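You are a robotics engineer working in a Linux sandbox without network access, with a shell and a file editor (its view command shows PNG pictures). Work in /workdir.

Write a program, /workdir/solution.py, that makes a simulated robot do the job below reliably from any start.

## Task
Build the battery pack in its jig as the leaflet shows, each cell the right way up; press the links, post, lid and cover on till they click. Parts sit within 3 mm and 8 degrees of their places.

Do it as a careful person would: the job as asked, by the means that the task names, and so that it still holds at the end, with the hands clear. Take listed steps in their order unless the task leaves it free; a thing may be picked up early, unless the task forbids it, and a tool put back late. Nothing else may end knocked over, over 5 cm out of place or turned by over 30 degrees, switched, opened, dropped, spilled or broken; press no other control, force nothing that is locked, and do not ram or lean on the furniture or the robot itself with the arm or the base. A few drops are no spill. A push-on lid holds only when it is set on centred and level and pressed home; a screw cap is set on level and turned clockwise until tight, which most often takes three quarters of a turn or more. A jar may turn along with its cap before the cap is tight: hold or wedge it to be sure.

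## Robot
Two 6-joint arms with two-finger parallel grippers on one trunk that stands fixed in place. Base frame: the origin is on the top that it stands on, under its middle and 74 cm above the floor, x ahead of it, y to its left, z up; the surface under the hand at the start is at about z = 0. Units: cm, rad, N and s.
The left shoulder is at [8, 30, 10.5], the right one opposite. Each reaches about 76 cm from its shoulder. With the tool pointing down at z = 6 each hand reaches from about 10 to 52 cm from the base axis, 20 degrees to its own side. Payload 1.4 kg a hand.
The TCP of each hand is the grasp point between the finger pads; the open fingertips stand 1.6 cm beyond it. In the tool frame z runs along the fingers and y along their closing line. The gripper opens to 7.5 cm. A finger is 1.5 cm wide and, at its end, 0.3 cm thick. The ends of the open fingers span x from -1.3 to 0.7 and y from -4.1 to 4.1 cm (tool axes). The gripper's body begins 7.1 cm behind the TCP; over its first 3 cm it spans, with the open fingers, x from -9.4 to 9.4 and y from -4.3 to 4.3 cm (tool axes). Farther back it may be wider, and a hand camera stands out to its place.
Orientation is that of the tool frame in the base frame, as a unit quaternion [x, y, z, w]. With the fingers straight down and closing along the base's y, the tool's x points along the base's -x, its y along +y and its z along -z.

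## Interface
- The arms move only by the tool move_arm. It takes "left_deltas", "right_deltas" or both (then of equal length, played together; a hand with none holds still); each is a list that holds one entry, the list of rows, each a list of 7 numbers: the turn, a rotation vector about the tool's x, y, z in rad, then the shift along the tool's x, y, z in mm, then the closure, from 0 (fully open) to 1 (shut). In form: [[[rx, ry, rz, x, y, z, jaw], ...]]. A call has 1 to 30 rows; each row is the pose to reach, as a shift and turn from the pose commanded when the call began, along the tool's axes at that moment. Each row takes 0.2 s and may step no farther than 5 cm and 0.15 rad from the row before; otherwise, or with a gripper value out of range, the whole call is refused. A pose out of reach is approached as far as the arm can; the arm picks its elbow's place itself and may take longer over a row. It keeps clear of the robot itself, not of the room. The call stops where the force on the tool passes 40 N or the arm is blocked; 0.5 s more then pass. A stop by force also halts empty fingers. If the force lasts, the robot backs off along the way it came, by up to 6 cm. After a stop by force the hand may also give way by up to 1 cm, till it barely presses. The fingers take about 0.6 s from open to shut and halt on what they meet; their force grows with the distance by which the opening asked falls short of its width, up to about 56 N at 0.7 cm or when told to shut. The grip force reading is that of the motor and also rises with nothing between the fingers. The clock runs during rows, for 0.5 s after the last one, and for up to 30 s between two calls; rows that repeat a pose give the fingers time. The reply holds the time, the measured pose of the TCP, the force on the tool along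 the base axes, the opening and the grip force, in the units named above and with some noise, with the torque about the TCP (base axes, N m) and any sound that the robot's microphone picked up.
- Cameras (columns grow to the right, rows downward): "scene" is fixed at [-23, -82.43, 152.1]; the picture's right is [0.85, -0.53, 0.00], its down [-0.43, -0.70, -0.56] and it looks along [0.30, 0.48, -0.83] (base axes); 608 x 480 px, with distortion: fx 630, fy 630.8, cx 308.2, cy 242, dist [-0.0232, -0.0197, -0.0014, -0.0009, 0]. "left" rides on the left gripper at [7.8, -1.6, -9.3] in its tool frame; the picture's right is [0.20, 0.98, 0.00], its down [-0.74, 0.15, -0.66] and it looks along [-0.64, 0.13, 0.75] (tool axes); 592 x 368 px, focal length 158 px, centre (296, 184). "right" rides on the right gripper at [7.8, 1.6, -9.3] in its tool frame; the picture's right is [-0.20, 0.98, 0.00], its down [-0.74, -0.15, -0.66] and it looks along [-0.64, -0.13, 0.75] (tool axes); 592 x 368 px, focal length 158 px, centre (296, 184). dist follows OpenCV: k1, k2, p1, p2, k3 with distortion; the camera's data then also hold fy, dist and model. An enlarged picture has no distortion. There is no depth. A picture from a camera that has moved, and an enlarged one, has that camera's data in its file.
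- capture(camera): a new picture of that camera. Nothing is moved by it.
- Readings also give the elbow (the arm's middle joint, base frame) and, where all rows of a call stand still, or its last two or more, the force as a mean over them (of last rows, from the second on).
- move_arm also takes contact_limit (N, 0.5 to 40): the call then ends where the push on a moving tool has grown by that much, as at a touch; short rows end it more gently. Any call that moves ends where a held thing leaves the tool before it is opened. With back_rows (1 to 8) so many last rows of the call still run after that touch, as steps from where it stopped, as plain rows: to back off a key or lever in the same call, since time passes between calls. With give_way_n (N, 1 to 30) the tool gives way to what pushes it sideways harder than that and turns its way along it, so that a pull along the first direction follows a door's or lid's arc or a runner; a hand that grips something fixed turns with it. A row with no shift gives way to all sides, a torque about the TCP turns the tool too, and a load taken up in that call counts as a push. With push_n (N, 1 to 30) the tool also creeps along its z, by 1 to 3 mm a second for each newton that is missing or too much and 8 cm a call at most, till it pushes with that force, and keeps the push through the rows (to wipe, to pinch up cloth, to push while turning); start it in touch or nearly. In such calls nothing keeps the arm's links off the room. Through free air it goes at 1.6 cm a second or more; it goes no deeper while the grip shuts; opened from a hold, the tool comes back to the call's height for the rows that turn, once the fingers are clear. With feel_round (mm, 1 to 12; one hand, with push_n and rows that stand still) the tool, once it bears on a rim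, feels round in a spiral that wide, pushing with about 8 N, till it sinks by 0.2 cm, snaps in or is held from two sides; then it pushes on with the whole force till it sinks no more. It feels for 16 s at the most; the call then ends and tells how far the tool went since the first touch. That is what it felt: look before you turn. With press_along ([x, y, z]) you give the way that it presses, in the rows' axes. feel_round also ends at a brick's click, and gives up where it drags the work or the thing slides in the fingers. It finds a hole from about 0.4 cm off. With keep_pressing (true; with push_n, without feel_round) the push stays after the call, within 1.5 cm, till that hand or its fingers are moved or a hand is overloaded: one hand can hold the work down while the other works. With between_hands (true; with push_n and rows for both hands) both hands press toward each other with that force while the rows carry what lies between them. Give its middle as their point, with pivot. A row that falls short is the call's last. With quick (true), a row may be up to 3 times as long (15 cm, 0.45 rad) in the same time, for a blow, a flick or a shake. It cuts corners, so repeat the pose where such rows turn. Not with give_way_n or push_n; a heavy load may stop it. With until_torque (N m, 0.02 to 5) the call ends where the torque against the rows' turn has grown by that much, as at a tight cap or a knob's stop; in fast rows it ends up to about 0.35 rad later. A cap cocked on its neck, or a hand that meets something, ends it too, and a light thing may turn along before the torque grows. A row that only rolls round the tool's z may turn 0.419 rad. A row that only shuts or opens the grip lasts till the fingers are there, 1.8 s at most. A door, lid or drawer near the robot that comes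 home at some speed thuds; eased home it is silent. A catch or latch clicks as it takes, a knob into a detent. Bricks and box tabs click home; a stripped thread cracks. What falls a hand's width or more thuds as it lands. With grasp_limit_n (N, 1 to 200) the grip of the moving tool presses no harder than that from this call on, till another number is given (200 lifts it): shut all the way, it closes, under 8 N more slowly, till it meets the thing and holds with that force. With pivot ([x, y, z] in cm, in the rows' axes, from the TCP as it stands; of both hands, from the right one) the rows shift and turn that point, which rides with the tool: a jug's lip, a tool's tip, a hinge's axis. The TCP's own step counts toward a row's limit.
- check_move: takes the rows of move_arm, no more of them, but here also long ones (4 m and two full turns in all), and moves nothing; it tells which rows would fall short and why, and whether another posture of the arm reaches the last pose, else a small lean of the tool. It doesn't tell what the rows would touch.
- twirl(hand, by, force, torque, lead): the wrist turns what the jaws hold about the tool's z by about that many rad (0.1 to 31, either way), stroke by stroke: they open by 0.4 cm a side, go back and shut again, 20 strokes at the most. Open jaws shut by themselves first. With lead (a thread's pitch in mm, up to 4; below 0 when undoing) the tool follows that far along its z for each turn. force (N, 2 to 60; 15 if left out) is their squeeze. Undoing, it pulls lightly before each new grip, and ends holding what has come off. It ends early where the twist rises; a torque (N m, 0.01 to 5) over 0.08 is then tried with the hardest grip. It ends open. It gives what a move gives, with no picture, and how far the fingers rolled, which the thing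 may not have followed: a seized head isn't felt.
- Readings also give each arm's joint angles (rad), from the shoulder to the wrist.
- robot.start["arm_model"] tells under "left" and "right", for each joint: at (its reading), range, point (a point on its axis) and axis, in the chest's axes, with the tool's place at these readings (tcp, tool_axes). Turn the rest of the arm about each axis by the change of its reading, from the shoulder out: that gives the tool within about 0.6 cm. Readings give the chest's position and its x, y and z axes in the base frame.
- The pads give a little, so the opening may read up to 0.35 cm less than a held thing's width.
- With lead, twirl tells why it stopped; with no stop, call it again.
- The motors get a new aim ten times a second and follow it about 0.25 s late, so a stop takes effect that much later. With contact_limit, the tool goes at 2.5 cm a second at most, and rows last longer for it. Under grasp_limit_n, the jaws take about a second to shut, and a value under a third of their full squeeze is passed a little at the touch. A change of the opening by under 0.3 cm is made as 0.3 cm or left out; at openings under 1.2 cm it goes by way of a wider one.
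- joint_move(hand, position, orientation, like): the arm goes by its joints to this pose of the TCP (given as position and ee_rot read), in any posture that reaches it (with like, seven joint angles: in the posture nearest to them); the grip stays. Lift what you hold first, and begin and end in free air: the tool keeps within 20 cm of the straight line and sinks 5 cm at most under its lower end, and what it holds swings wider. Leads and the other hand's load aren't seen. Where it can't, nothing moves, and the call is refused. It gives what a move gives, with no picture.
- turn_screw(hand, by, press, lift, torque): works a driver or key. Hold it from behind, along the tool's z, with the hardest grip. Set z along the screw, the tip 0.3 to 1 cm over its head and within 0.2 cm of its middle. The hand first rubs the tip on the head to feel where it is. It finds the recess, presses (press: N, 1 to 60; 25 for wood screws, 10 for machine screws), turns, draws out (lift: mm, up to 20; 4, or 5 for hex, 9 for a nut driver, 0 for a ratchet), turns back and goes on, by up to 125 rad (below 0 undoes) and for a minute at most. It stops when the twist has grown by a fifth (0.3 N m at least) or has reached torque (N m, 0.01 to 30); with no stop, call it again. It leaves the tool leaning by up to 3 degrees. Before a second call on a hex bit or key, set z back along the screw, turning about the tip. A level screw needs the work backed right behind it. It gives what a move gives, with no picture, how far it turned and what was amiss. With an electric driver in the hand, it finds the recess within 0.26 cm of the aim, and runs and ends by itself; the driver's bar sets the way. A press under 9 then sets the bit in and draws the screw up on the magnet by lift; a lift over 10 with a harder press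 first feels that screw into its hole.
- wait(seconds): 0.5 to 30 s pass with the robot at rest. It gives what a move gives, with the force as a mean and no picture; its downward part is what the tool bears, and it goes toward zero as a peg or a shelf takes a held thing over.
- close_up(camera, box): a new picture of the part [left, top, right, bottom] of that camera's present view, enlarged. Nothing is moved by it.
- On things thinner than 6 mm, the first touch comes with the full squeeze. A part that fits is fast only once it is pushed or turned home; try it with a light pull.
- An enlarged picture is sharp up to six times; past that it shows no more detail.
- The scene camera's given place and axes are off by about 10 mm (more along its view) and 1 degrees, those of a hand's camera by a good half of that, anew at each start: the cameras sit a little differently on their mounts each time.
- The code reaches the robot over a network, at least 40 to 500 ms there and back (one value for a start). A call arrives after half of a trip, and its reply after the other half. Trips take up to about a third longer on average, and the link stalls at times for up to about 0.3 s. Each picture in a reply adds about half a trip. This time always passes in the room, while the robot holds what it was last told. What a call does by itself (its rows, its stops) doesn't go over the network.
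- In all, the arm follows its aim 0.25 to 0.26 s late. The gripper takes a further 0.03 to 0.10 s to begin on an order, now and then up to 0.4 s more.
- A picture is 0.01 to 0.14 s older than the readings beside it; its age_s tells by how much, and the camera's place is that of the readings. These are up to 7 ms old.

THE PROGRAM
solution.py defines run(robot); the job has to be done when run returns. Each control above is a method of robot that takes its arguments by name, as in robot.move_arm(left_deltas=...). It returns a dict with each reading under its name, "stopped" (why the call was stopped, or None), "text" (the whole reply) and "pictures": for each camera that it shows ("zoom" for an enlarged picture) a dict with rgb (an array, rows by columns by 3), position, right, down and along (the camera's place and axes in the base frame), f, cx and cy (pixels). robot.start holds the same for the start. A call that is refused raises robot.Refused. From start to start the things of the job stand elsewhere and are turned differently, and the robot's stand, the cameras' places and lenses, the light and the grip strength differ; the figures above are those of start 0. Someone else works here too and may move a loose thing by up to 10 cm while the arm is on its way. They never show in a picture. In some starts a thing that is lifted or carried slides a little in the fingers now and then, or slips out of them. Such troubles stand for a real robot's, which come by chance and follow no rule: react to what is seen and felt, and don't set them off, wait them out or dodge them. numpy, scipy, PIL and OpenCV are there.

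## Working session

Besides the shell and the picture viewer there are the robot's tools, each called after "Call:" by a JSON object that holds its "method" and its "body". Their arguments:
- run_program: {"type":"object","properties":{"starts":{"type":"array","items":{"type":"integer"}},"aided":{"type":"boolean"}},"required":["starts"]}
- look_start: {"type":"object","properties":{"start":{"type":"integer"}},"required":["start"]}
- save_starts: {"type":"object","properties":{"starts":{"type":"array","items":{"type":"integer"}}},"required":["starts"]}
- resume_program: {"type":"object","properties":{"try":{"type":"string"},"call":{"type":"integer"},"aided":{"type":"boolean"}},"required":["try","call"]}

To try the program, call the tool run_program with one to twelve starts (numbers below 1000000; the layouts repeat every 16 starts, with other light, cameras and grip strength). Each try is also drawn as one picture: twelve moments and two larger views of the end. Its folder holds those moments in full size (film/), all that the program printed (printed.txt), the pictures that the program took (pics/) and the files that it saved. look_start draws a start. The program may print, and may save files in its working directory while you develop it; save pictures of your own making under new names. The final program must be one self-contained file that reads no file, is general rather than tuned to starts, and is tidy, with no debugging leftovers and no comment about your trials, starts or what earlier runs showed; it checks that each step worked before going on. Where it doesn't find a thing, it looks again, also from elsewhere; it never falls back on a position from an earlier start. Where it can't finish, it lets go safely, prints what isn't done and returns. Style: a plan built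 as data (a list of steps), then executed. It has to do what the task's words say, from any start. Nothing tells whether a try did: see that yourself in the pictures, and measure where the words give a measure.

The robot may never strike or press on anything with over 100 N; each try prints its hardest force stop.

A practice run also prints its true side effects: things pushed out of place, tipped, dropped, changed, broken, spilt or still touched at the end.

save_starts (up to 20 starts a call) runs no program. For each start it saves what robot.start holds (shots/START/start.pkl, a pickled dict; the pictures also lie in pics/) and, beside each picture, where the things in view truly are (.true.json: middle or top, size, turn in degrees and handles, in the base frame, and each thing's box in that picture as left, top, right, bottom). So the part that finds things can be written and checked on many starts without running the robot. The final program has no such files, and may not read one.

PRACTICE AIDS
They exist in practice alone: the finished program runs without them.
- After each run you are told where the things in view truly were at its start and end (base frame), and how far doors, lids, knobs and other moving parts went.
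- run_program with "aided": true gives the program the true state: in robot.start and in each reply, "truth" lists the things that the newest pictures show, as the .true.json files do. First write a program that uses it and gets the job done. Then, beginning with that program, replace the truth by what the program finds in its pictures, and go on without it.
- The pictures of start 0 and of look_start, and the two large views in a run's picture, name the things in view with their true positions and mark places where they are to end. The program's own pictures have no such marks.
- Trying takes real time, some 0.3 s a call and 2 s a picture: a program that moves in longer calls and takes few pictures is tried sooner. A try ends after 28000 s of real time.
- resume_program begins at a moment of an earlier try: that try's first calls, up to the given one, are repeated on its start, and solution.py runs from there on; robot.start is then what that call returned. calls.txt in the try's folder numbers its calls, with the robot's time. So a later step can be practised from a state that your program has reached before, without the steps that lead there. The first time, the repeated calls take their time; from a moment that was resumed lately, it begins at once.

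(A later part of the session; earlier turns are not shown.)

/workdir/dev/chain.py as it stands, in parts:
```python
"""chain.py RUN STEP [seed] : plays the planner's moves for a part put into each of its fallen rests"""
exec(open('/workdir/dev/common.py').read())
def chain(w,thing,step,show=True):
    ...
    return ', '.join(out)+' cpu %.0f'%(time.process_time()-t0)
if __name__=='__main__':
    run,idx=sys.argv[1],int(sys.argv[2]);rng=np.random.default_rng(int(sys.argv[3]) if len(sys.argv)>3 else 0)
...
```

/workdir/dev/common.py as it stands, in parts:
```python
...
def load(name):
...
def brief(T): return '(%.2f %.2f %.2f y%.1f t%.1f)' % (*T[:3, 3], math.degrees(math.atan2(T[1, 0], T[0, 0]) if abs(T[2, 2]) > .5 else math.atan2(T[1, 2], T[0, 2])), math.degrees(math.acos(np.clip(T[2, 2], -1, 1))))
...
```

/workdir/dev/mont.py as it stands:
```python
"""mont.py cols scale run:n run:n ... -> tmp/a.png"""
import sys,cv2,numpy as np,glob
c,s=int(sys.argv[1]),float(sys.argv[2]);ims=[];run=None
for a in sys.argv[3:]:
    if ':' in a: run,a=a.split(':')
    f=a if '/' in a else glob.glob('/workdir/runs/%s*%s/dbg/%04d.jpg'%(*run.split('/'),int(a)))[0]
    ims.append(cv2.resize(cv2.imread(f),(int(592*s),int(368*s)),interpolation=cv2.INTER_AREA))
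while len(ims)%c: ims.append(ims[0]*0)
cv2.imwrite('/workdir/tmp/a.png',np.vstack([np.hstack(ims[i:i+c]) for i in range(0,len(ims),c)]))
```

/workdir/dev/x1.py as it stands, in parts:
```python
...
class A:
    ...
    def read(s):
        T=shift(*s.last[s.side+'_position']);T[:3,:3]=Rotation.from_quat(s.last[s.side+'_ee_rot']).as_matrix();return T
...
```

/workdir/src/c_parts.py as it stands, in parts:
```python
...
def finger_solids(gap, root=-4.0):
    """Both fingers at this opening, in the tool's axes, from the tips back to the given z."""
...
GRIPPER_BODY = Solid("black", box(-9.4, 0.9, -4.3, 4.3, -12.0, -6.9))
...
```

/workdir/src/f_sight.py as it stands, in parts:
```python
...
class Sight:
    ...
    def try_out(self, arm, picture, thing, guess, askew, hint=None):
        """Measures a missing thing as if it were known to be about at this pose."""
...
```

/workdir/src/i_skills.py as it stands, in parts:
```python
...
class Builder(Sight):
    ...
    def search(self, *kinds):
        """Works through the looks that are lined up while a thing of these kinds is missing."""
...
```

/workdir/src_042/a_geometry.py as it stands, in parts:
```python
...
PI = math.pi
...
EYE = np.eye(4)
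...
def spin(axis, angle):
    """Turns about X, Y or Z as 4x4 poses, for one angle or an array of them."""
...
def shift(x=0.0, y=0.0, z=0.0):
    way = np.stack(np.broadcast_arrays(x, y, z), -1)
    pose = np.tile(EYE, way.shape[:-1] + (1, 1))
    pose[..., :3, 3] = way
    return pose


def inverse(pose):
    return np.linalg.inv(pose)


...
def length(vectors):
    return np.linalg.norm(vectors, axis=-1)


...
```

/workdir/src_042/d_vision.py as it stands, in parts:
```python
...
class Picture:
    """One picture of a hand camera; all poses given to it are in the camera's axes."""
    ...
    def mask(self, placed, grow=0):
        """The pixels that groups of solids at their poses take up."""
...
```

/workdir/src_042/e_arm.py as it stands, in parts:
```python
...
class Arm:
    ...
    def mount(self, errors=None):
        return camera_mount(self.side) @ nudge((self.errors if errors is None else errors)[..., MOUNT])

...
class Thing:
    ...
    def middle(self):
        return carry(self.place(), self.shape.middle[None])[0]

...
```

View /workdir/tmp/a.png

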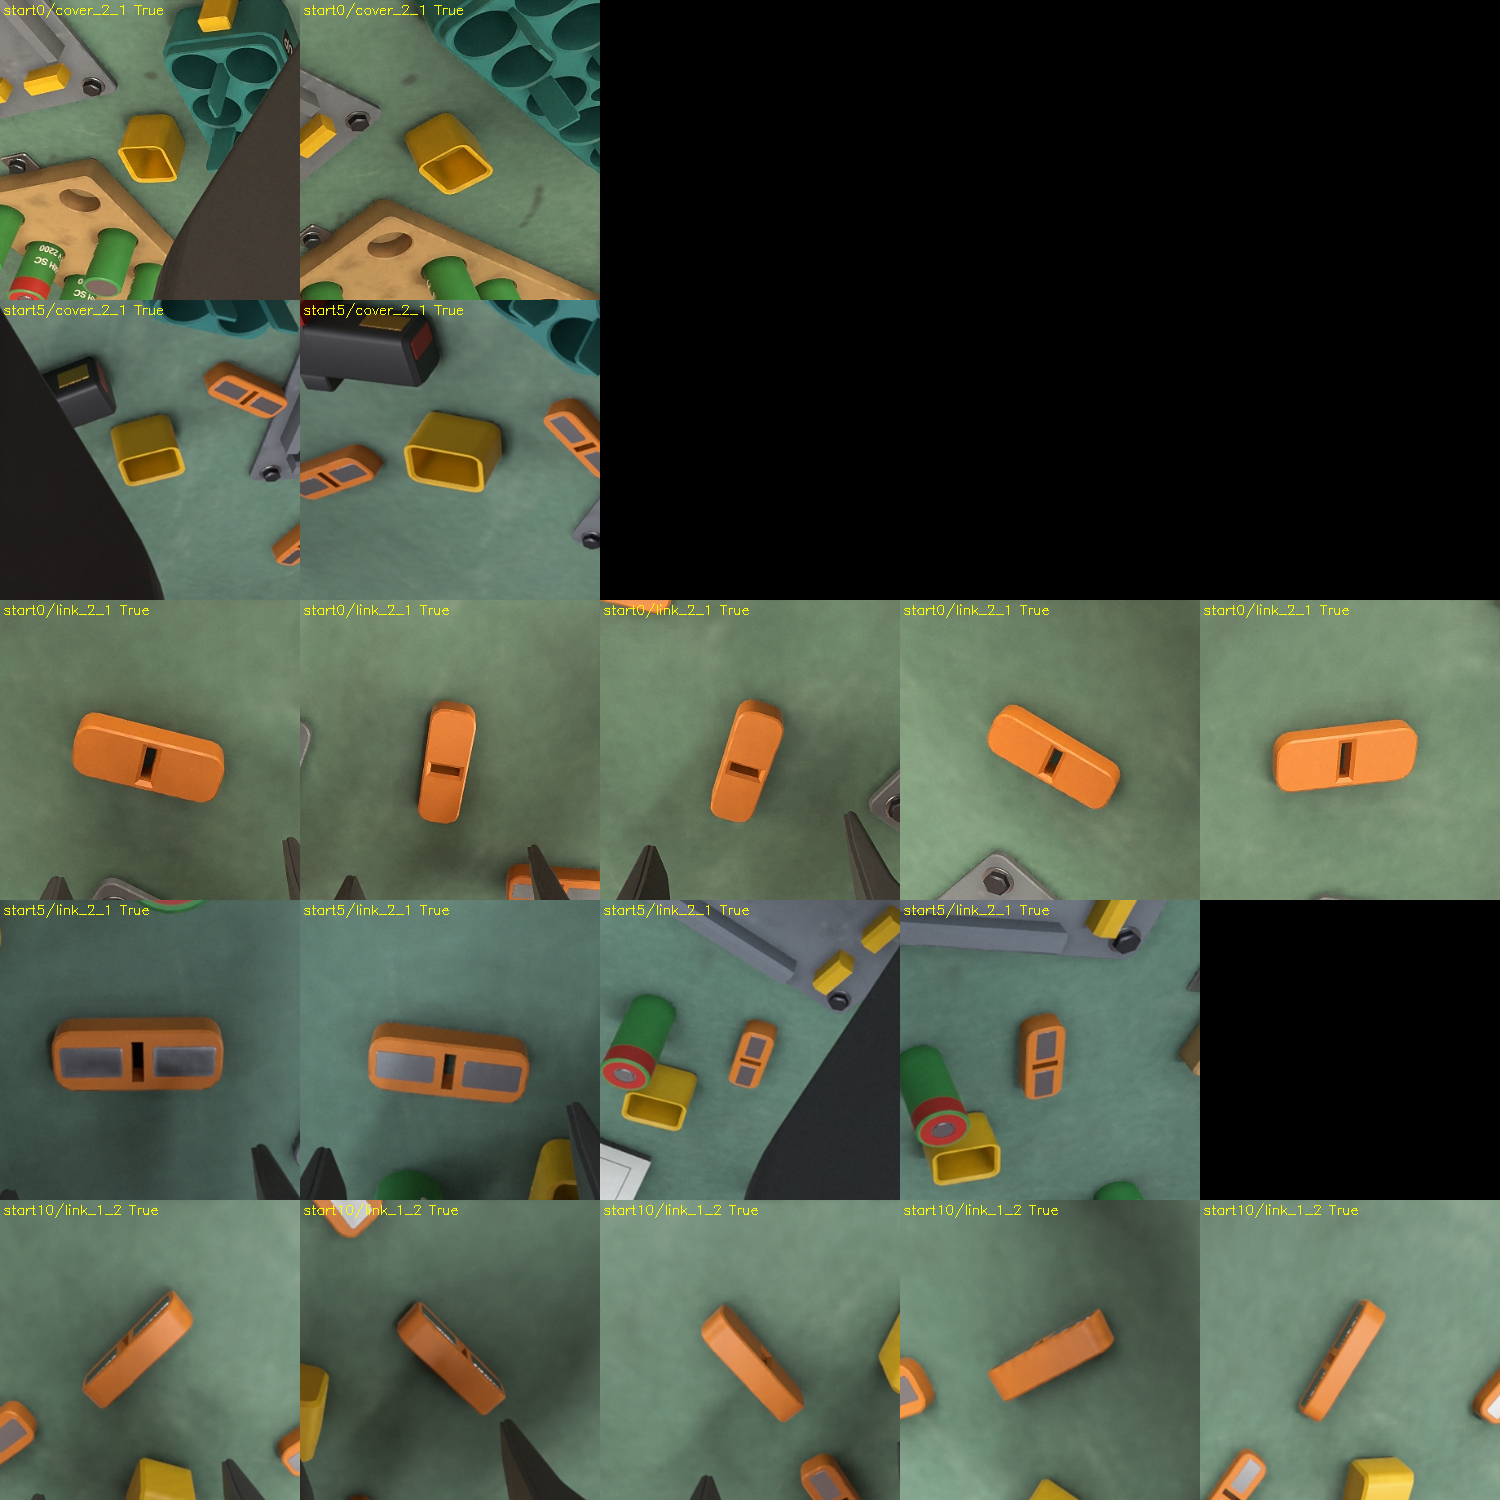

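```bash
cd /workdir && sed -n 60,80p dev/common.py; cat > tmp/v2.py <<'EOF'
exec(open('dev/common.py').read())
def each(pattern):
    for f in sorted(glob.glob(pattern)):
        i, sh = pickle.load(open(f,'rb'))
        for n,s in enumerate(sh):
            w = load(f.replace('shots_','film_')); t = w.things[i]
            arm = w.arms[s['side']=='right']; arm.joints=s['joints']; arm.gap=s['gap']; arm.errors=s['errors'].copy()
            p = Picture(s, arm.balance, arm.table); p.covered = p.mask([(finger_solids(arm.gap, -6.9) + [GRIPPER_BODY], inverse(arm.mount()))], 1 + p.focal / 200)
            if t.pose is None: continue
            tr = min(s['truth'], key=lambda x: length(np.array(x['centre'])-t.middle())) if s['truth'] else {}
            yield f, n, w, t, arm, p, tr
if __name__=='__main__':
  for f,n,w,t,arm,p,tr in each(sys.argv[1]):
    pose=t.pose; out=[]; c=shift(*t.shape.solids[0].corners.mean(0)*[1,1,0]+[0,0,np.ptp(t.shape.solids[0].corners[:,2])/2])
    for flip in (EYE, spin(X,PI), spin(Y,PI), spin(Z,PI)):
        t.pose=None; s=w.try_out(arm,p,t,pose@c@flip@inverse(c),False); out.append('e%.2f p%.2f m%.2f'%(s.edges,s.paint,s.merit))
    print(f[9:].replace('shots_','')[:-4],n,'f%.0f'%p.focal,brief(pose)[-14:],'T y%s t%s'%(tr.get('yaw'),tr.get('tilt')),' | '.join(out))
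EOF
python3 tmp/v2.py 'runs/047_*/shots_cover*' > tmp/o1.txt & python3 tmp/v2.py 'runs/047_*/shots_l*' > tmp/o2.txt; wait; cat tmp/o1.txt; cut -c1-140 tmp/o2.txt | grep -v "link_[03]_0"
```

```text
def at(w,run,n):
    """arm and n-th picture of a run; sets the arm's joints and gap"""
    f,d,side,gap,t=shots(run)[n];d=dict(d,rgb=cv2.imread(f)[:,:,::-1].copy())
    cam=np.eye(4);cam[:3,:3]=np.c_[d['right'],d['down'],d['along']];cam[:3,3]=d['position'];cam=squared(cam)
    arm=w.arms[side=='r'];arm.gap=gap;arm.joints=arm.joints_at_look=backward(arm.side,cam@inverse(camera_mount(arm.side)))
    p=Picture(d,arm.balance,arm.table);p.covered=p.mask([(finger_solids(arm.gap,-6.9)+[GRIPPER_BODY],inverse(arm.mount()))],1+p.focal/200);return arm,p
def showing(w,run,point,radius,t0=0,t1=1e9,off=110,big=40):
    ns=[]
    for n,(f,d,side,gap,t) in enumerate(shots(run)):
        if n<2 or not t0<=t<=t1 or 'zoom' not in f: continue
        arm=w.arms[side=='r'];cam=np.eye(4);cam[:3,:3]=np.c_[d['right'],d['down'],d['along']];cam[:3,3]=d['position']
        v=carry(inverse(arm.eye(backward(arm.side,squared(cam)@inverse(camera_mount(arm.side))))),np.array([point],float))[0]
        if v[2]>5 and abs(v[:2]/v[2]*d['f']+[d['cx'],d['cy']]-[296,184]).max()<off and d['f']*radius/v[2]>big: ns.append(n)
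    return ns
start0/cover_0_0 0 f766 1 y121.2 t0.0) T yNone tNone e1.00 p0.96 m1.48 | e0.71 p0.96 m1.19 | e0.71 p0.96 m1.19 | e1.00 p0.95 m1.48
start0/cover_0_0 1 f731 1 y121.2 t0.0) T yNone tNone e1.00 p0.93 m1.46 | e0.76 p0.89 m1.20 | e0.76 p0.91 m1.21 | e1.00 p0.90 m1.45
start0/cover_0_0 2 f808 1 y121.2 t0.0) T yNone tNone e1.00 p0.96 m1.48 | e0.78 p0.96 m1.26 | e0.78 p0.97 m1.26 | e1.00 p0.94 m1.47
start0/cover_0_0 3 f938 1 y121.2 t0.0) T yNone tNone e1.00 p0.97 m1.48 | e0.69 p0.96 m1.17 | e0.68 p0.95 m1.16 | e1.00 p0.96 m1.48
start0/cover_0_0 4 f945 1 y121.2 t0.0) T yNone tNone e0.99 p0.95 m1.46 | e0.65 p0.95 m1.12 | e0.65 p0.93 m1.11 | e1.00 p0.95 m1.47
start0/cover_1_2 0 f693  y119.5 t90.0) T yNone tNone e1.00 p0.96 m1.48 | e0.67 p0.93 m1.13 | e0.68 p0.91 m1.13 | e1.00 p0.94 m1.47
start0/cover_1_2 1 f576  y119.5 t90.0) T yNone tNone e0.84 p0.62 m1.15 | e0.86 p0.58 m1.15 | e0.85 p0.64 m1.16 | e0.85 p0.62 m1.16
start0/cover_1_2 2 f938  y119.5 t90.0) T yNone tNone e1.00 p0.92 m1.46 | e0.70 p0.92 m1.16 | e0.70 p0.93 m1.16 | e1.00 p0.91 m1.46
start0/cover_1_2 3 f938  y119.5 t90.0) T yNone tNone e0.99 p0.94 m1.46 | e0.69 p0.94 m1.16 | e0.68 p0.93 m1.15 | e1.00 p0.94 m1.47
start0/cover_2_1 0 f938  y-1.3 t179.9) T yNone tNone e0.81 p0.43 m1.02 | e1.00 p0.44 m1.22 | e1.00 p0.43 m1.21 | e0.80 p0.45 m1.03
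start0/cover_2_1 1 f938  y-1.3 t179.9) T yNone tNone e0.81 p0.32 m0.97 | e1.00 p0.39 m1.19 | e0.99 p0.38 m1.18 | e0.81 p0.36 m0.99
start0/cover_3_3 0 f626  y-90.4 t90.0) T yNone tNone e0.92 p0.95 m1.39 | e0.80 p0.95 m1.27 | e0.80 p0.95 m1.28 | e0.93 p0.95 m1.40
start0/cover_3_3 1 f736  y-90.4 t90.0) T yNone tNone e0.54 p0.91 m0.99 | e1.00 p0.91 m1.46 | e1.00 p0.94 m1.47 | e0.54 p0.92 m1.01
start0/cover_3_3 2 f938  y-90.4 t90.0) T yNone tNone e1.00 p0.80 m1.40 | e0.70 p0.80 m1.10 | e0.73 p0.81 m1.13 | e1.00 p0.78 m1.39
start0/cover_3_3 3 f938  y-90.4 t90.0) T yNone tNone e1.00 p0.68 m1.34 | e0.77 p0.63 m1.09 | e0.77 p0.66 m1.10 | e1.00 p0.70 m1.35
start0/cover_4_0 0 f588 3 y-90.1 t0.1) T yNone tNone e0.99 p0.49 m1.23 | e0.77 p0.50 m1.02 | e0.77 p0.52 m1.03 | e1.00 p0.52 m1.26
start0/cover_4_0 1 f678 3 y-90.1 t0.1) T yNone tNone e1.00 p0.19 m1.10 | e0.77 p0.11 m0.83 | e0.77 p0.16 m0.85 | e1.00 p0.15 m1.07
start0/cover_4_0 2 f574 3 y-90.1 t0.1) T yNone tNone e0.98 p0.49 m1.23 | e0.76 p0.48 m1.00 | e0.76 p0.48 m1.00 | e0.98 p0.52 m1.24
start0/cover_4_0 3 f710 3 y-90.1 t0.1) T yNone tNone e1.00 p0.82 m1.41 | e0.68 p0.85 m1.10 | e0.68 p0.88 m1.12 | e1.00 p0.84 m1.42
start0/cover_4_0 4 f698 3 y-90.1 t0.1) T yNone tNone e0.97 p0.52 m1.24 | e0.72 p0.49 m0.97 | e0.72 p0.48 m0.96 | e0.98 p0.56 m1.26
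start10/cover_0_0 0 f585 0 y156.1 t0.0) T yNone tNone e1.00 p0.97 m1.49 | e0.65 p0.97 m1.14 | e0.65 p0.98 m1.14 | e1.00 p0.97 m1.49
start10/cover_0_0 1 f650 0 y156.1 t0.0) T yNone tNone e1.00 p0.96 m1.48 | e0.70 p0.96 m1.18 | e0.69 p0.98 m1.18 | e1.00 p0.96 m1.48
start10/cover_0_0 2 f582 0 y156.1 t0.0) T yNone tNone e0.99 p0.95 m1.47 | e0.71 p0.95 m1.19 | e0.71 p0.95 m1.18 | e1.00 p0.95 m1.47
start10/cover_0_0 3 f945 0 y156.1 t0.0) T yNone tNone e1.00 p0.96 m1.48 | e0.61 p0.97 m1.09 | e0.61 p0.96 m1.09 | e1.00 p0.96 m1.48
start10/cover_0_0 4 f938 0 y156.1 t0.0) T yNone tNone e1.00 p0.98 m1.49 | e0.61 p0.95 m1.08 | e0.61 p0.97 m1.09 | e1.00 p0.98 m1.49
start5/cover_0_0 0 f645 1 y104.7 t0.1) T yNone tNone e1.00 p0.97 m1.48 | e0.69 p0.98 m1.18 | e0.70 p0.95 m1.17 | e1.00 p0.97 m1.49
start5/cover_0_0 1 f628 1 y104.7 t0.1) T yNone tNone e0.98 p0.97 m1.46 | e0.64 p0.97 m1.12 | e0.64 p0.96 m1.11 | e0.98 p0.97 m1.47
start5/cover_0_0 2 f645 1 y104.7 t0.1) T yNone tNone e1.00 p0.96 m1.48 | e0.77 p0.96 m1.25 | e0.78 p0.97 m1.26 | e1.00 p0.95 m1.48
start5/cover_0_0 3 f571 1 y104.7 t0.1) T yNone tNone e0.99 p0.93 m1.46 | e0.74 p0.94 m1.21 | e0.75 p0.92 m1.21 | e0.98 p0.94 m1.45
start5/cover_0_0 4 f688 1 y104.7 t0.1) T yNone tNone e1.00 p0.98 m1.49 | e0.54 p0.99 m1.03 | e0.54 p0.99 m1.03 | e1.00 p0.99 m1.49
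start5/cover_1_2 0 f650  y-90.6 t89.8) T yNone tNone e1.00 p0.94 m1.47 | e0.69 p0.92 m1.15 | e0.70 p0.93 m1.16 | e0.99 p0.94 m1.46
start5/cover_1_2 1 f945  y-90.6 t89.8) T yNone tNone e1.00 p0.97 m1.49 | e0.60 p0.97 m1.08 | e0.61 p0.97 m1.09 | e1.00 p0.98 m1.49
start5/cover_1_2 2 f945  y-90.6 t89.8) T yNone tNone e0.99 p0.92 m1.45 | e0.64 p0.94 m1.11 | e0.63 p0.94 m1.10 | e0.99 p0.95 m1.46
start5/cover_2_1 0 f945 y120.1 t179.9) T yNone tNone e0.80 p0.42 m1.01 | e1.00 p0.42 m1.21 | e1.00 p0.44 m1.22 | e0.81 p0.39 m1.00
start5/cover_2_1 1 f938 y120.1 t179.9) T yNone tNone e0.80 p0.37 m0.98 | e0.99 p0.36 m1.17 | e0.99 p0.38 m1.18 | e0.79 p0.40 m0.99
start5/cover_3_3 0 f619 y-150.0 t90.0) T yNone tNone e0.68 p0.83 m1.10 | e0.96 p0.84 m1.38 | e0.95 p0.84 m1.37 | e0.68 p0.83 m1.09
start5/cover_3_3 1 f645 y-150.0 t90.0) T yNone tNone e0.87 p0.97 m1.36 | e0.95 p0.96 m1.43 | e0.95 p0.95 m1.43 | e0.87 p0.96 m1.35
start5/cover_3_3 2 f945 y-150.0 t90.0) T yNone tNone e0.98 p0.80 m1.38 | e0.83 p0.80 m1.23 | e0.81 p0.80 m1.22 | e0.96 p0.83 m1.38
start5/cover_3_3 3 f945 y-150.0 t90.0) T yNone tNone e0.99 p0.81 m1.40 | e0.76 p0.80 m1.16 | e0.77 p0.83 m1.19 | e0.98 p0.82 m1.39
start5/cover_4_0 0 f938  y-149.8 t0.0) T yNone tNone e1.00 p0.64 m1.32 | e0.80 p0.61 m1.11 | e0.80 p0.62 m1.11 | e1.00 p0.63 m1.31
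start5/cover_4_0 1 f945  y-149.8 t0.0) T yNone tNone e1.00 p0.49 m1.24 | e0.81 p0.48 m1.04 | e0.81 p0.49 m1.05 | e1.00 p0.47 m1.24
start0/lid_0_0 0 f357 1 y100.8 t0.1) T yNone tNone e1.00 p0.91 m1.45 | e0.75 p0.94 m1.21 | e0.74 p0.92 m1.20 | e0.77 p0.61 m1.08
start0/lid_0_0 1 f292 1 y100.8 t0.1) T yNone tNone e1.00 p0.65 m1.32 | e0.66 p0.78 m1.05 | e0.66 p0.79 m1.05 | e0.85 p0.65 m1.18
start0/lid_0_0 2 f327 1 y100.8 t0.1) T yNone tNone e0.92 p0.78 m1.31 | e0.72 p0.75 m1.10 | e0.72 p0.74 m1.09 | e0.69 p0.38 m0.89
start0/lid_0_0 3 f693 1 y100.8 t0.1) T yNone tNone e0.94 p0.94 m1.41 | e0.74 p0.96 m1.22 | e0.75 p0.95 m1.22 | e0.78 p0.74 m1.15
start0/lid_0_0 4 f425 1 y100.8 t0.1) T yNone tNone e0.97 p0.91 m1.42 | e0.71 p0.95 m1.18 | e0.71 p0.94 m1.18 | e0.79 p0.65 m1.12
start0/lid_1_2 0 f266  y120.2 t90.1) T yNone tNone e0.86 p0.95 m1.33 | e0.76 p0.96 m1.24 | e0.77 p0.95 m1.25 | e0.60 p0.88 m1.04
start0/lid_1_2 1 f480  y120.2 t90.1) T yNone tNone e0.93 p0.85 m1.35 | e0.71 p0.96 m1.19 | e0.72 p0.94 m1.19 | e0.84 p0.86 m1.27
start0/lid_1_2 2 f422  y120.2 t90.1) T yNone tNone e0.94 p0.98 m1.44 | e0.87 p0.93 m1.33 | e0.84 p0.93 m1.31 | e0.94 p0.98 m1.43
start0/lid_1_2 3 f600  y120.2 t90.1) T yNone tNone e0.79 p0.93 m1.25 | e0.74 p0.95 m1.21 | e0.74 p0.95 m1.21 | e0.68 p0.91 m1.14
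start0/lid_1_2 4 f441  y120.2 t90.1) T yNone tNone e0.95 p0.93 m1.42 | e0.66 p0.97 m1.14 | e0.66 p0.96 m1.14 | e0.82 p0.85 m1.24
start0/link_1_2 0 f786 1 y90.2 t90.0) T y178.0 t90 e0.95 p0.39 m1.15 | e0.98 p0.57 m1.27 | e0.98 p0.55 m1.25 | e0.95 p0.41 m1.16
start0/link_1_2 1 f596 1 y90.2 t90.0) T y178.0 t90 e1.00 p0.96 m1.48 | e0.57 p0.48 m0.81 | e0.56 p0.48 m0.80 | e1.00 p0.98 m1.49
start0/link_1_2 2 f954 1 y90.2 t90.0) T y178.0 t90 e0.94 p0.32 m1.10 | e1.00 p0.49 m1.24 | e1.00 p0.47 m1.24 | e0.94 p0.34 m1.11
start0/link_1_2 3 f945 1 y90.2 t90.0) T y178.0 t90 e0.98 p0.26 m1.11 | e1.00 p0.43 m1.22 | e1.00 p0.41 m1.21 | e0.99 p0.25 m1.12
start0/link_2_1 0 f766 y-60.0 t180.0) T y118.0 t180 e1.00 p0.94 m1.47 | e0.54 p0.05 m0.57 | e0.54 p0.05 m0.57 | e1.00 p0.93 m1.46
start0/link_2_1 1 f600 y-60.0 t180.0) T y118.0 t180 e1.00 p0.92 m1.46 | e0.51 p-0.12 m0.45 | e0.51 p-0.12 m0.45 | e1.00 p0.91 m1.46
start0/link_2_1 2 f659 y-60.0 t180.0) T y118.0 t180 e1.00 p0.96 m1.48 | e0.51 p-0.05 m0.48 | e0.51 p-0.05 m0.49 | e1.00 p0.93 m1.46
start0/link_2_1 3 f938 y-60.0 t180.0) T y118.0 t180 e1.00 p0.94 m1.47 | e0.57 p0.06 m0.60 | e0.57 p0.08 m0.61 | e1.00 p0.92 m1.46
start0/link_2_1 4 f938 y-60.0 t180.0) T y118.0 t180 e1.00 p0.89 m1.45 | e0.58 p-0.03 m0.57 | e0.58 p-0.05 m0.56 | e1.00 p0.86 m1.43
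start10/lid_0_0 0 f310 1 y121.1 t0.1) T yNone tNone e0.99 p0.59 m1.29 | e0.58 p0.78 m0.97 | e0.58 p0.77 m0.97 | e0.92 p0.74 m1.29
start10/lid_0_0 1 f272 1 y121.1 t0.1) T yNone tNone e0.93 p0.45 m1.15 | e0.66 p0.47 m0.89 | e0.64 p0.44 m0.86 | e0.70 p0.18 m0.79
start10/lid_0_0 2 f807 1 y121.1 t0.1) T yNone tNone e0.98 p0.90 m1.43 | e0.59 p0.96 m1.07 | e0.59 p0.96 m1.07 | e0.80 p0.75 m1.18
start10/lid_0_0 3 f535 1 y121.1 t0.1) T yNone tNone e0.92 p0.89 m1.36 | e0.53 p0.95 m1.00 | e0.53 p0.94 m1.00 | e0.76 p0.70 m1.11
start10/link_1_2 0 f554  y-89.6 t90.2) T y-179.0 t90 e0.83 p0.63 m1.14 | e0.90 p0.67 m1.24 | e0.88 p0.70 m1.23 | e0.84 p0.58 m1.13
start10/link_1_2 1 f619  y-89.6 t90.2) T y-179.0 t90 e0.78 p0.73 m1.14 | e0.82 p0.74 m1.19 | e0.83 p0.74 m1.20 | e0.80 p0.73 m1.17
start10/link_1_2 2 f574  y-89.6 t90.2) T y-179.0 t90 e0.99 p0.92 m1.45 | e0.58 p0.49 m0.82 | e0.59 p0.50 m0.84 | e0.98 p0.91 m1.44
start10/link_1_2 3 f797  y-89.6 t90.2) T y-179.0 t90 e0.69 p0.82 m1.10 | e0.88 p0.96 m1.36 | e0.85 p0.96 m1.33 | e0.68 p0.82 m1.09
start10/link_1_2 4 f539  y-89.6 t90.2) T y-179.0 t90 e0.75 p0.26 m0.88 | e0.62 p0.34 m0.79 | e0.61 p0.37 m0.79 | e0.75 p0.27 m0.88
start10/link_2_1 0 f831 -149.9 t179.9) T y-149.0 t180 e1.00 p0.76 m1.38 | e0.57 p-0.05 m0.55 | e0.57 p-0.03 m0.56 | e1.00 p0.75 m1.38
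start10/link_2_1 1 f606 -149.9 t179.9) T y-149.0 t180 e0.99 p0.44 m1.21 | e0.55 p-0.27 m0.42 | e0.54 p-0.30 m0.39 | e0.99 p0.45 m1.22
start10/link_2_1 2 f600 -149.9 t179.9) T y-149.0 t180 e1.00 p0.97 m1.48 | e0.51 p-0.07 m0.47 | e0.51 p-0.07 m0.47 | e1.00 p0.96 m1.48
start10/link_2_1 3 f945 -149.9 t179.9) T y-149.0 t180 e1.00 p0.86 m1.43 | e0.58 p-0.05 m0.56 | e0.58 p-0.05 m0.56 | e1.00 p0.85 m1.42
start10/link_2_1 4 f774 -149.9 t179.9) T y-149.0 t180 e0.98 p0.32 m1.14 | e0.58 p-0.29 m0.43 | e0.58 p-0.29 m0.43 | e0.98 p0.31 m1.13
start5/lid_0_0 0 f425  y-162.3 t0.1) T yNone tNone e0.95 p0.78 m1.34 | e0.62 p0.84 m1.04 | e0.62 p0.82 m1.04 | e0.75 p0.58 m1.04
start5/lid_0_0 1 f274  y-162.3 t0.1) T yNone tNone e0.89 p0.84 m1.31 | e0.49 p0.93 m0.96 | e0.49 p0.91 m0.94 | e0.71 p0.47 m0.94
start5/lid_0_0 2 f292  y-162.3 t0.1) T yNone tNone e0.92 p0.36 m1.10 | e0.71 p0.40 m0.91 | e0.72 p0.40 m0.92 | e0.77 p0.30 m0.92
start5/lid_0_0 3 f534  y-162.3 t0.1) T yNone tNone e0.98 p0.87 m1.42 | e0.70 p0.93 m1.17 | e0.70 p0.90 m1.16 | e0.78 p0.67 m1.12
start5/lid_0_0 4 f604  y-162.3 t0.1) T yNone tNone e0.99 p0.79 m1.38 | e0.69 p0.95 m1.16 | e0.69 p0.93 m1.15 | e0.80 p0.73 m1.17
start5/link_1_2 0 f541 y-119.9 t90.2) T y149.0 t90 e0.89 p0.95 m1.36 | e0.83 p0.88 m1.27 | e0.83 p0.87 m1.27 | e0.93 p0.94 m1.40
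start5/link_1_2 1 f851 y-119.9 t90.2) T y149.0 t90 e0.90 p0.91 m1.35 | e0.54 p0.40 m0.75 | e0.54 p0.41 m0.75 | e0.90 p0.92 m1.37
start5/link_1_2 2 f766 y-119.9 t90.2) T y149.0 t90 e0.95 p0.43 m1.16 | e0.99 p0.63 m1.30 | e0.99 p0.62 m1.30 | e0.95 p0.44 m1.17
start5/link_1_2 3 f693 y-119.9 t90.2) T y149.0 t90 e0.72 p0.74 m1.09 | e0.72 p0.91 m1.18 | e0.73 p0.92 m1.19 | e0.72 p0.74 m1.09
start5/link_1_2 4 f612 y-119.9 t90.2) T y149.0 t90 e1.00 p0.70 m1.35 | e0.60 p0.35 m0.78 | e0.60 p0.39 m0.80 | e0.99 p0.69 m1.33
start5/link_2_1 0 f819  y30.5 t179.9) T y30.0 t0 e1.00 p0.29 m1.14 | e0.95 p0.89 m1.40 | e0.95 p0.89 m1.40 | e1.00 p0.27 m1.14
start5/link_2_1 1 f819  y30.5 t179.9) T y30.0 t0 e1.00 p0.34 m1.17 | e0.99 p0.91 m1.44 | e1.00 p0.89 m1.44 | e1.00 p0.34 m1.17
start5/link_2_1 2 f938  y30.5 t179.9) T y30.0 t0 e1.00 p0.40 m1.20 | e1.00 p0.74 m1.37 | e0.99 p0.74 m1.36 | e1.00 p0.38 m1.19
start5/link_2_1 3 f945  y30.5 t179.9) T y30.0 t0 e1.00 p0.41 m1.20 | e0.99 p0.81 m1.39 | e1.00 p0.81 m1.41 | e1.00 p0.42 m1.21
```

```bash
cd /workdir && for s in 5 10; do awk '/NEXT_MOVE right lid \((41.06|32.50)/{f=1} f&&n<22{print substr($0,1,150);n++}' runs/047_start$s/out.txt | grep -v "  P .* n1 "; echo; done; awk '/NEXT_MOVE right base \(42.91/{f=1} f&&n<16{print substr($0,1,150);n++}' runs/047_start10/out.txt
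```

```text
NEXT_MOVE right lid (41.06 -31.60 7.05 y-150.0 t90.0) w3.6 tool [ 38.16 -30.18  14.21] tilt 45  drop 0.00 final False cpu 6.7/340
  P r t1150.2 n43 [ 38.25 -30.2   21.02] off [ 0.13 -1.44  2.53] c F [1. 0. 1.] g5.71 
VIEW missing  cpu 0.2/340
  M 230 r lid e0.19 p0.70 -- (41.10 -31.60 7.05 y-148.3 t90.0) step [ 1.74 -0.    0.    0.01 -0.19 -0.36]
  M 231 r lid e0.09 p0.93 -- (37.94 -30.80 0.00 y6.4 t0.0) step [-0.02  0.02  2.21 -1.95 -2.85  0.03]
  M 232 r lid e0.02 p0.91 -- (39.42 -29.01 0.01 y-111.4 t0.0) step [0.01 0.   2.3  0.   2.02 0.06]
  M 233 r lid e0.05 p0.80 -- (38.70 -31.40 -0.00 y-74.4 t0.0) step [ 0.    0.01  4.84 -0.84  0.3  -0.03]
  M 234 r lid e0.03 p0.91 -- (41.31 -30.25 3.60 y176.5 t180.0) step [-0.    0.02 -2.95  1.79  0.57  0.05]
  M 235 r lid e0.05 p0.96 -- (39.63 -30.20 3.60 y-150.9 t180.0) step [-0.01 -0.    2.05 -0.    1.19  0.03]
  M 236 r lid e0.04 p0.92 -- (39.06 -32.82 3.60 y-60.9 t180.0) step [-0.03 -0.01 -4.67 -0.97  3.38  0.05]
  M 237 r lid e0.08 p0.79 askew -- (40.11 -30.92 19.40 y-150.1 t68.7) step [-2.66  0.71  1.08  0.5   0.07  1.29]
  M 238 r lid e0.10 p0.84 askew -- (39.80 -31.01 19.47 y-154.1 t69.9) step [-1.56 -3.65 -1.48 -0.9   0.13  3.15]
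  M 239 r lid e0.07 p0.84 askew -- (36.29 -31.65 17.18 y40.6 t104.0) step [-4.38 -1.16 -2.84  2.23  1.03  0.02]
  M 240 r lid e0.08 p0.90 askew -- (36.14 -31.83 17.19 y46.4 t100.6) step [-6.53 -0.72 -3.43  0.22 -0.58 -2.27]
  M 241 r lid e0.03 p0.90 askew -- (38.15 -31.17 16.47 y-47.5 t139.0) step [ 0.11  1.12  1.5   1.   -0.12  0.06]
  M 242 r lid e0.03 p0.90 askew -- (38.17 -31.10 16.48 y-48.5 t138.6) step [ 0.68  0.11  0.94 -0.31 -0.64  0.01]
VIEW missing lid cpu 0.2/346
  P r t1166.0 n33 [ 29.75 -28.7   17.02] off [ 1.57 -1.35  0.23] c F [-2. -0. -2.] g5.70 
  M 243 r jig e0.77 p0.91 OK (29.50 -8.23 -0.09 y-80.6 t0.1) step [-0.03 -0.05 -0.14  0.72  0.41 -0.39]
  M 244 r link e0.50 p-0.06 -- (32.58 -24.02 0.02 y78.5 t0.1) step [-0.07 -0.03  0.2   0.05  0.64  0.24]

NEXT_MOVE right lid (32.50 -16.70 7.05 y-90.0 t90.0) w3.6 tool [ 29.82 -18.5   14.21] tilt 45  drop 0.00 final False cpu 4.3/326
  P r t849.6 n41 [ 29.65 -18.67  21.25] off [-0.1  -1.35 -1.28] c F [1. 1. 1.] g5.71 
  M 227 r sensor stand e0.90 p0.70 OK (43.50 -12.72 0.05 y98.0 t0.3) step [-0.08 -0.03  0.    0.23 -0.56  0.51]
VIEW missing  cpu 0.3/326
  M 228 r lid e0.04 p-0.83 -- (32.51 -16.79 7.05 y-87.5 t90.0) step [ 2.5   0.   -0.   -0.   -0.07  0.95]
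  M 229 r sensor stand e0.91 p0.71 OK (43.45 -12.75 0.00 y98.0 t0.2) step [-0.01 -0.    0.    0.   -0.07  0.06]
VIEW missing lid cpu 0.4/328
  P r t859.4 n15 [ 21.59 -17.41  16.98] off [ 1.48  1.56 -0.71] w F [-1. -1. -2.] g5.71 
  M 230 r jig e0.51 p0.42 -- (26.21 -0.00 -0.17 y-81.8 t0.3) step [-0.29 -0.15  0.21  0.48 -2.77 -1.1 ]
  M 231 r link e0.17 p-0.79 -- (21.29 -14.54 0.02 y-7.7 t0.1) step [-0.01  0.02 -0.11 -1.88 -0.87  0.04]
  M 232 r lid e0.07 p0.89 -- (27.58 -16.19 0.00 y152.6 t0.0) step [ 0.01  0.01 -2.25 -2.05  2.2   0.02]
  M 233 r lid e0.08 p0.81 -- (27.11 -14.65 0.00 y-83.5 t0.0) step [ 0.   -0.01  0.47  1.81  1.12  0.03]
  M 234 r lid e0.17 p0.78 -- (26.66 -15.83 -0.00 y-74.9 t0.0) step [-0.03 -0.01  2.72  2.29 -2.41 -0.01]
  M 235 r lid e0.28 p0.93 -- (22.35 -18.12 7.03 y38.9 t89.4) step [ 9.05 -0.56 -0.03  0.15 -1.19  1.26]
  M 236 r lid e0.29 p0.92 -- (21.61 -17.20 7.04 y38.9 t89.4) step [-6.58 -0.63 -0.01  0.14  0.68  1.69]
  M 237 r lid e0.14 p0.99 -- (26.36 -16.26 3.60 y139.6 t180.0) step [0.   0.02 2.34 1.67 0.11 0.03]
  M 238 r lid e0.23 p0.86 askew -- (21.07 -20.39 10.95 y49.3 t80.8) step [-3.34  0.35 -3.14  3.15 -1.77  0.38]
  M 239 r lid e0.31 p0.96 askew -- (21.13 -20.47 10.48 y49.5 t78.0) step [ 0.89 -2.69 -1.39  4.6   0.74 -0.92]
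  M 240 r lid e0.20 p0.91 askew -- (20.92 -15.44 10.53 y-32.2 t107.9) step [10.3  -1.16 -0.68  4.05  2.05  0.49]
  M 241 r lid e0.22 p0.92 askew -- (20.63 -15.51 10.55 y-33.4 t106.7) step [-0.43  1.56 -2.85  0.72  2.1  -2.08]

NEXT_MOVE right base (42.91 3.11 6.95 y150.0 t90.0) w3.0 tool [40.3   1.6  14.01] tilt 45  drop 0.00 final False cpu 0.0/801
  P l t1996.6 n27 [23.89 39.6  16.69] off [ 0.32 -1.23 -2.65] w F [ 0. -1. -1.] g6.25 
  P r t2002.9 n26 [40.11  1.64 20.82] off [-1.96  0.39 -1.91] w F [-3. -3. -2.] g0.00 
  P r t2004.2 n1 [40.22  1.79 20.96] off [-0.53 -2.    3.96] c F [-0. -0. -1.] g4.52 
  M 1188 r rack e0.88 p0.85 OK (27.86 25.71 0.26 y98.2 t0.6) step [-0.03 -0.24  0.17  1.6   0.96  2.04]
VIEW missing  cpu 0.6/802
  M 1189 r base e0.60 p0.88 -- (42.99 3.10 6.99 y149.8 t90.2) step [ 0.19  0.19 -0.41 -0.42 -0.31 -0.79]
  M 1190 r base e0.45 p0.56 -- (45.94 9.58 -0.14 y47.2 t0.1) step [-0.07 -0.01 -2.29 -0.3  -2.69  0.2 ]
  M 1191 r base e0.22 p0.38 -- (40.07 2.98 -0.15 y46.8 t0.0) step [-0.01 -0.02  1.37  2.14  0.23  0.06]
  M 1192 r base e0.20 p0.37 -- (40.28 3.11 -0.16 y76.4 t0.0) step [-0.02  0.   -0.1   0.43  1.28  0.  ]
  M 1193 r base e0.61 p0.88 -- (42.99 3.09 6.99 y149.8 t90.2) step [-2.57  0.18 -0.42 -0.45 -0.78 -0.45]
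  M 1194 r base e0.40 p0.46 -- (43.87 7.35 5.39 y47.3 t180.0) step [ 0.01 -0.02 -0.57 -1.55 -1.43  0.06]
  M 1195 r base e0.36 p0.47 -- (44.08 7.58 5.40 y-132.6 t180.0) step [-0.01  0.01  3.33  0.77 -2.35  0.04]
  M 1196 r base e0.61 p0.82 askew -- (42.99 3.09 7.01 y149.8 t90.3) step [-1.52  1.34  1.07  2.04 -3.59 -2.04]
  M 1197 r base e0.61 p0.82 askew -- (42.99 3.10 7.00 y149.9 t90.2) step [-0.05 -0.03  0.    0.04 -0.06  0.04]
  M 1198 r base e0.34 p0.82 askew -- (42.95 2.52 7.26 y144.4 t92.3) step [-5.78 -0.69 -1.04  1.6  -5.16  1.45]
```

```bash
cd /workdir && python3 dev/mont.py 3 0.85 runs/047_start5/dbg/0229.jpg runs/047_start5/dbg/0230.jpg runs/047_start5/dbg/0246.jpg runs/047_start10/dbg/0226.jpg runs/047_start10/dbg/0228.jpg runs/047_start10/dbg/0235.jpg runs/047_start10/dbg/1189.jpg runs/047_start10/dbg/0260.jpg runs/047_start5/dbg/0270.jpg; grep -B8 -A1 "NEXT_MOVE right lid (32.50" runs/047_start10/out.txt | cut -c1-150;  grep -B8 -A1 "NEXT_MOVE right lid (41.06" runs/047_start5/out.txt | cut -c1-150
```

```text
NEXT_MOVE right lid (44.19 -32.35 2.92 y120.7 t0.7) w5.8 tool [ 32.51 -19.81   7.67] tilt 60 (32.50 -16.70 7.05 y-90.0 t90.0) drop 0.00 final False cp
  P r t825.2 n32 [ 32.54 -19.96  10.52] off [ 0.85 -1.49  2.48] c F [-1.  0.  0.] g5.69 
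  M 226 r lid e0.89 p0.92 OK (32.56 -16.91 9.93 y-90.1 t89.6) step [-0.37 -0.12  0.04  0.34 -0.4   0.45]
  P r t827.7 n4 [ 32.4  -19.61   8.19] off [-0.95  1.51 -0.46] w F [-0. -0.  1.] g5.69 
  P r t829.4 n4 [ 32.55 -19.74   7.71] off [0.54 0.22 3.17] w F [-0. -0.  2.] g5.69 
  P r t830.5 n1 [ 32.56 -19.71   7.73] off [0.17 0.33 0.19] c F [ 1. -1. -1.] g5.69 
  P r t831.8 n1 [ 32.5  -19.67   7.76] off [-0.44  0.65  0.59] c F [-1.  1. -1.] g6.39 
  P r t833.7 n5 [ 32.55 -19.78  10.91] off [ 0.47 -1.02  1.49] w F [-1.  1. -1.] g6.39 
NEXT_MOVE right lid (32.50 -16.70 7.05 y-90.0 t90.0) w3.6 tool [ 29.82 -18.5   14.21] tilt 45  drop 0.00 final False cpu 4.3/326
  P r t839.3 n1 [ 32.53 -19.81  11.07] off [-1.17  0.25 -1.74] c F [-2.  1.  0.] g5.71 
NEXT_MOVE right lid (27.24 -50.83 3.13 y-162.9 t0.5) w5.8 tool [ 38.63 -32.99   7.44] tilt 61 (41.06 -31.60 7.05 y-150.0 t90.0) drop 0.00 final False 
  P r t1125.6 n53 [ 38.44 -32.96  10.01] off [-1.09 -1.61  0.99] c F [0. 0. 1.] g5.68 
  M 229 r lid e0.92 p0.28 OK (40.90 -31.57 9.56 y-150.0 t89.1) step [ 0.01  0.26 -0.1  -0.1  -0.08 -0.4 ]
  P r t1127.1 n2 [ 38.4  -33.06   7.85] off [-1.95 -0.55 -1.91] w F [ 2. -1.  1.] g5.68 
  P r t1128.5 n4 [ 38.89 -32.99   7.54] off [3.01 0.09 3.5 ] w F [ 1. -1.  3.] g5.68 
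  P r t1129.7 n2 [ 38.89 -33.03   7.59] off [ 0.  -0.4  0.5] c F [ 0.  1. -2.] g5.68 
  P r t1130.7 n1 [ 38.89 -33.02   7.59] off [-0.  -0.3  0.5] c F [-0. -0. -1.] g6.38 
  P r t1132.3 n5 [ 39.   -32.92  11.24] off [1.07 1.03 6.53] w F [-1. -0. -1.] g6.38 
NEXT_MOVE right lid (41.06 -31.60 7.05 y-150.0 t90.0) w3.6 tool [ 38.16 -30.18  14.21] tilt 45  drop 0.00 final False cpu 6.7/340
  P r t1140.1 n1 [ 38.94 -32.86  11.29] off [-1.01  0.19 -2.42] c F [-1.  0.  0.] g5.71 
```

View /workdir/tmp/a.png

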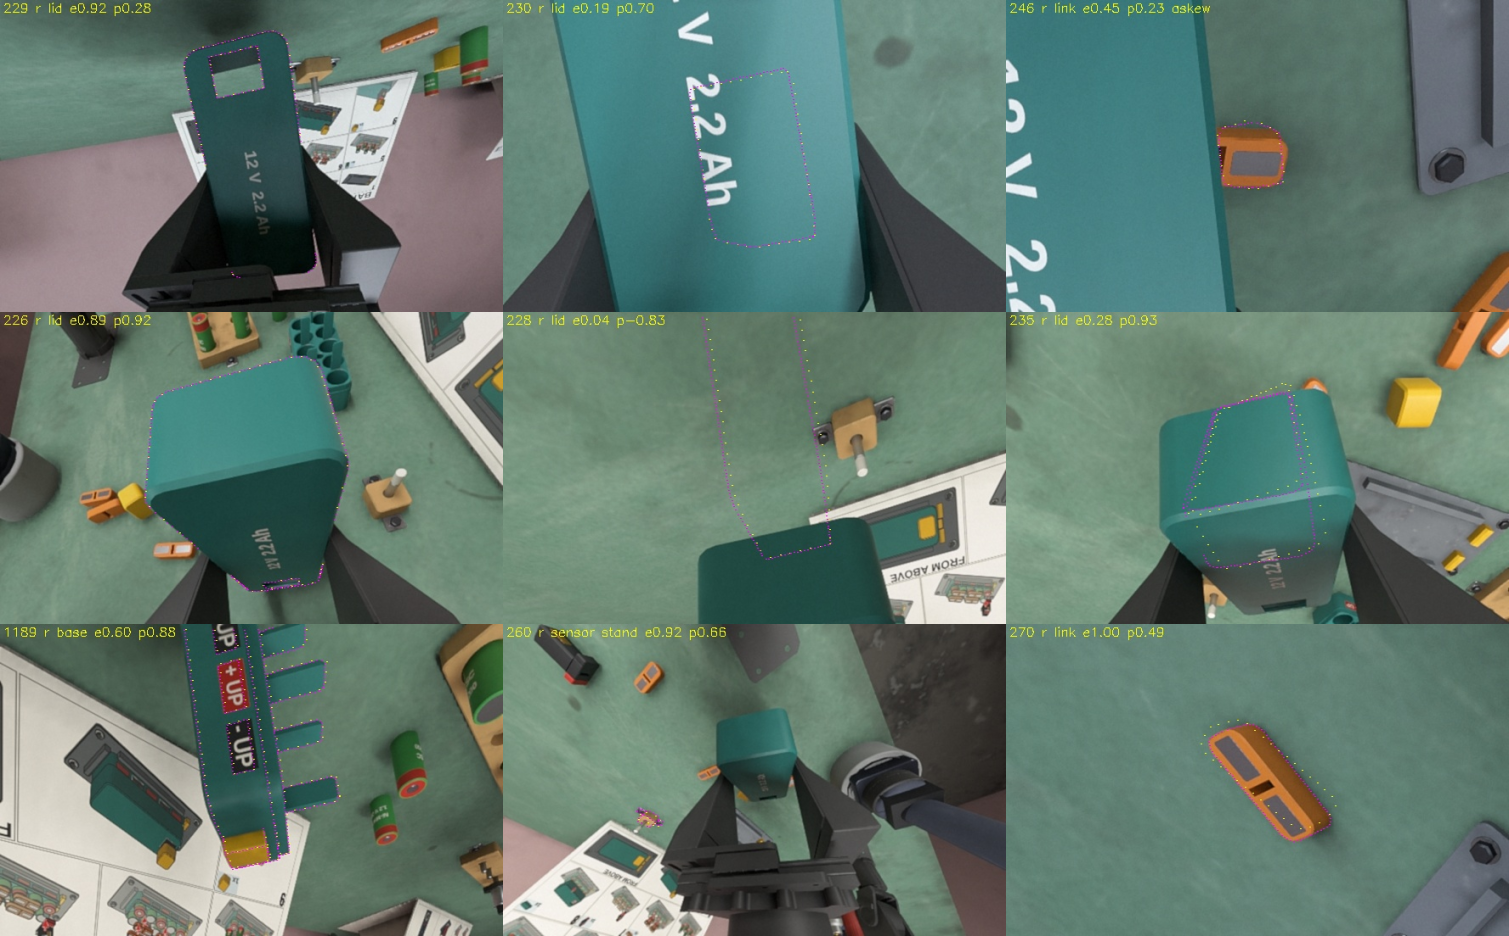

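```bash
cd /workdir && ls -d runs/04[0-6]* | tr '\n' ' '; cat > tmp/p1.py <<'EOF'
import re,glob,numpy as np,collections
R=collections.defaultdict(list)
for f in sorted(glob.glob('runs/0[34]*/out.txt')):
    if f<'runs/034': continue
    kind=None
    for l in open(f):
        if l.startswith('NEXT_MOVE') and 'final True' in l:
            kind=l.split()[2]; tilt=int(re.search(r'tilt (\d+)',l).group(1))
        if l.startswith('  P') and ('click' in l or 'snap' in l or 'limit' in l) and kind:
            F=[float(x) for x in re.search(r'F \[(.*?)\]',l).group(1).split()]
            R[kind].append((tilt,np.hypot(F[0],F[1]),F[2],'limit' in l, f[5:18]))
for k,v in R.items():
    a=np.array([x[:4] for x in v],float)
    print(k,len(v),'tilt',np.percentile(a[:,0],[50,90,100]),'lat',np.percentile(a[:,1],[50,90,100]).round(),'Fz',np.percentile(a[:,2],[10,50,90,100]),'stops',[x for x in v if x[3]])
    print('  worst lat',[(x[0],round(x[1]),x[2]) for x in sorted(v,key=lambda x:-x[1])[:8]])
EOF
python3 tmp/p1.py
```

```text
runs/040_start1607 runs/041_start1612 runs/041_start1613 runs/041_start1614 runs/041_start1615 runs/041_start1616 runs/041_start1617 runs/041_start1619 runs/041_start1620 runs/041_start1623 runs/041_start1624 runs/041_start1625 runs/041_start1639 runs/042_start1644 runs/042_start1645 runs/042_start1646 runs/042_start1647 runs/042_start1648 runs/042_start1649 runs/042_start1650 runs/042_start1651 runs/042_start1652 runs/042_start1653 runs/042_start1654 runs/042_start1655 runs/043_start1653 runs/044_start1645 runs/044_start1654 runs/045_start1654 runs/046_start1654 link 204 tilt [ 5. 20. 39.] lat [ 2.  3. 13.] Fz [14. 16. 18. 22.] stops []
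  worst lat [(38, 13, 22.0), (38, 11, 18.0), (24, 8, 19.0), (25, 8, 16.0), (30, 7, 15.0), (30, 7, 14.0), (30, 6, 13.0), (15, 6, 17.0)]
post 51 tilt [59. 60. 61.] lat [13. 16. 16.] Fz [15. 16. 18. 19.] stops []
  worst lat [(59, 16, 18.0), (60, 16, 18.0), (58, 16, 18.0), (59, 16, 18.0), (59, 16, 16.0), (59, 16, 17.0), (60, 16, 18.0), (60, 16, 19.0)]
lid 51 tilt [10. 20. 20.] lat [3. 4. 6.] Fz [ 9. 12. 17. 19.] stops []
  worst lat [(10, 6, 12.0), (10, 6, 9.0), (10, 5, 11.0), (10, 4, 9.0), (10, 4, 12.0), (10, 4, 14.0), (10, 4, 13.0), (10, 4, 12.0)]
cover 51 tilt [17. 19. 40.] lat [ 1.  2. 17.] Fz [14. 16. 18. 23.] stops []
  worst lat [(40, 17, 23.0), (40, 16, 21.0), (30, 12, 21.0), (29, 10, 17.0), (19, 4, 1.0), (19, 2, 16.0), (8, 2, 15.0), (18, 2, 16.0)]
```

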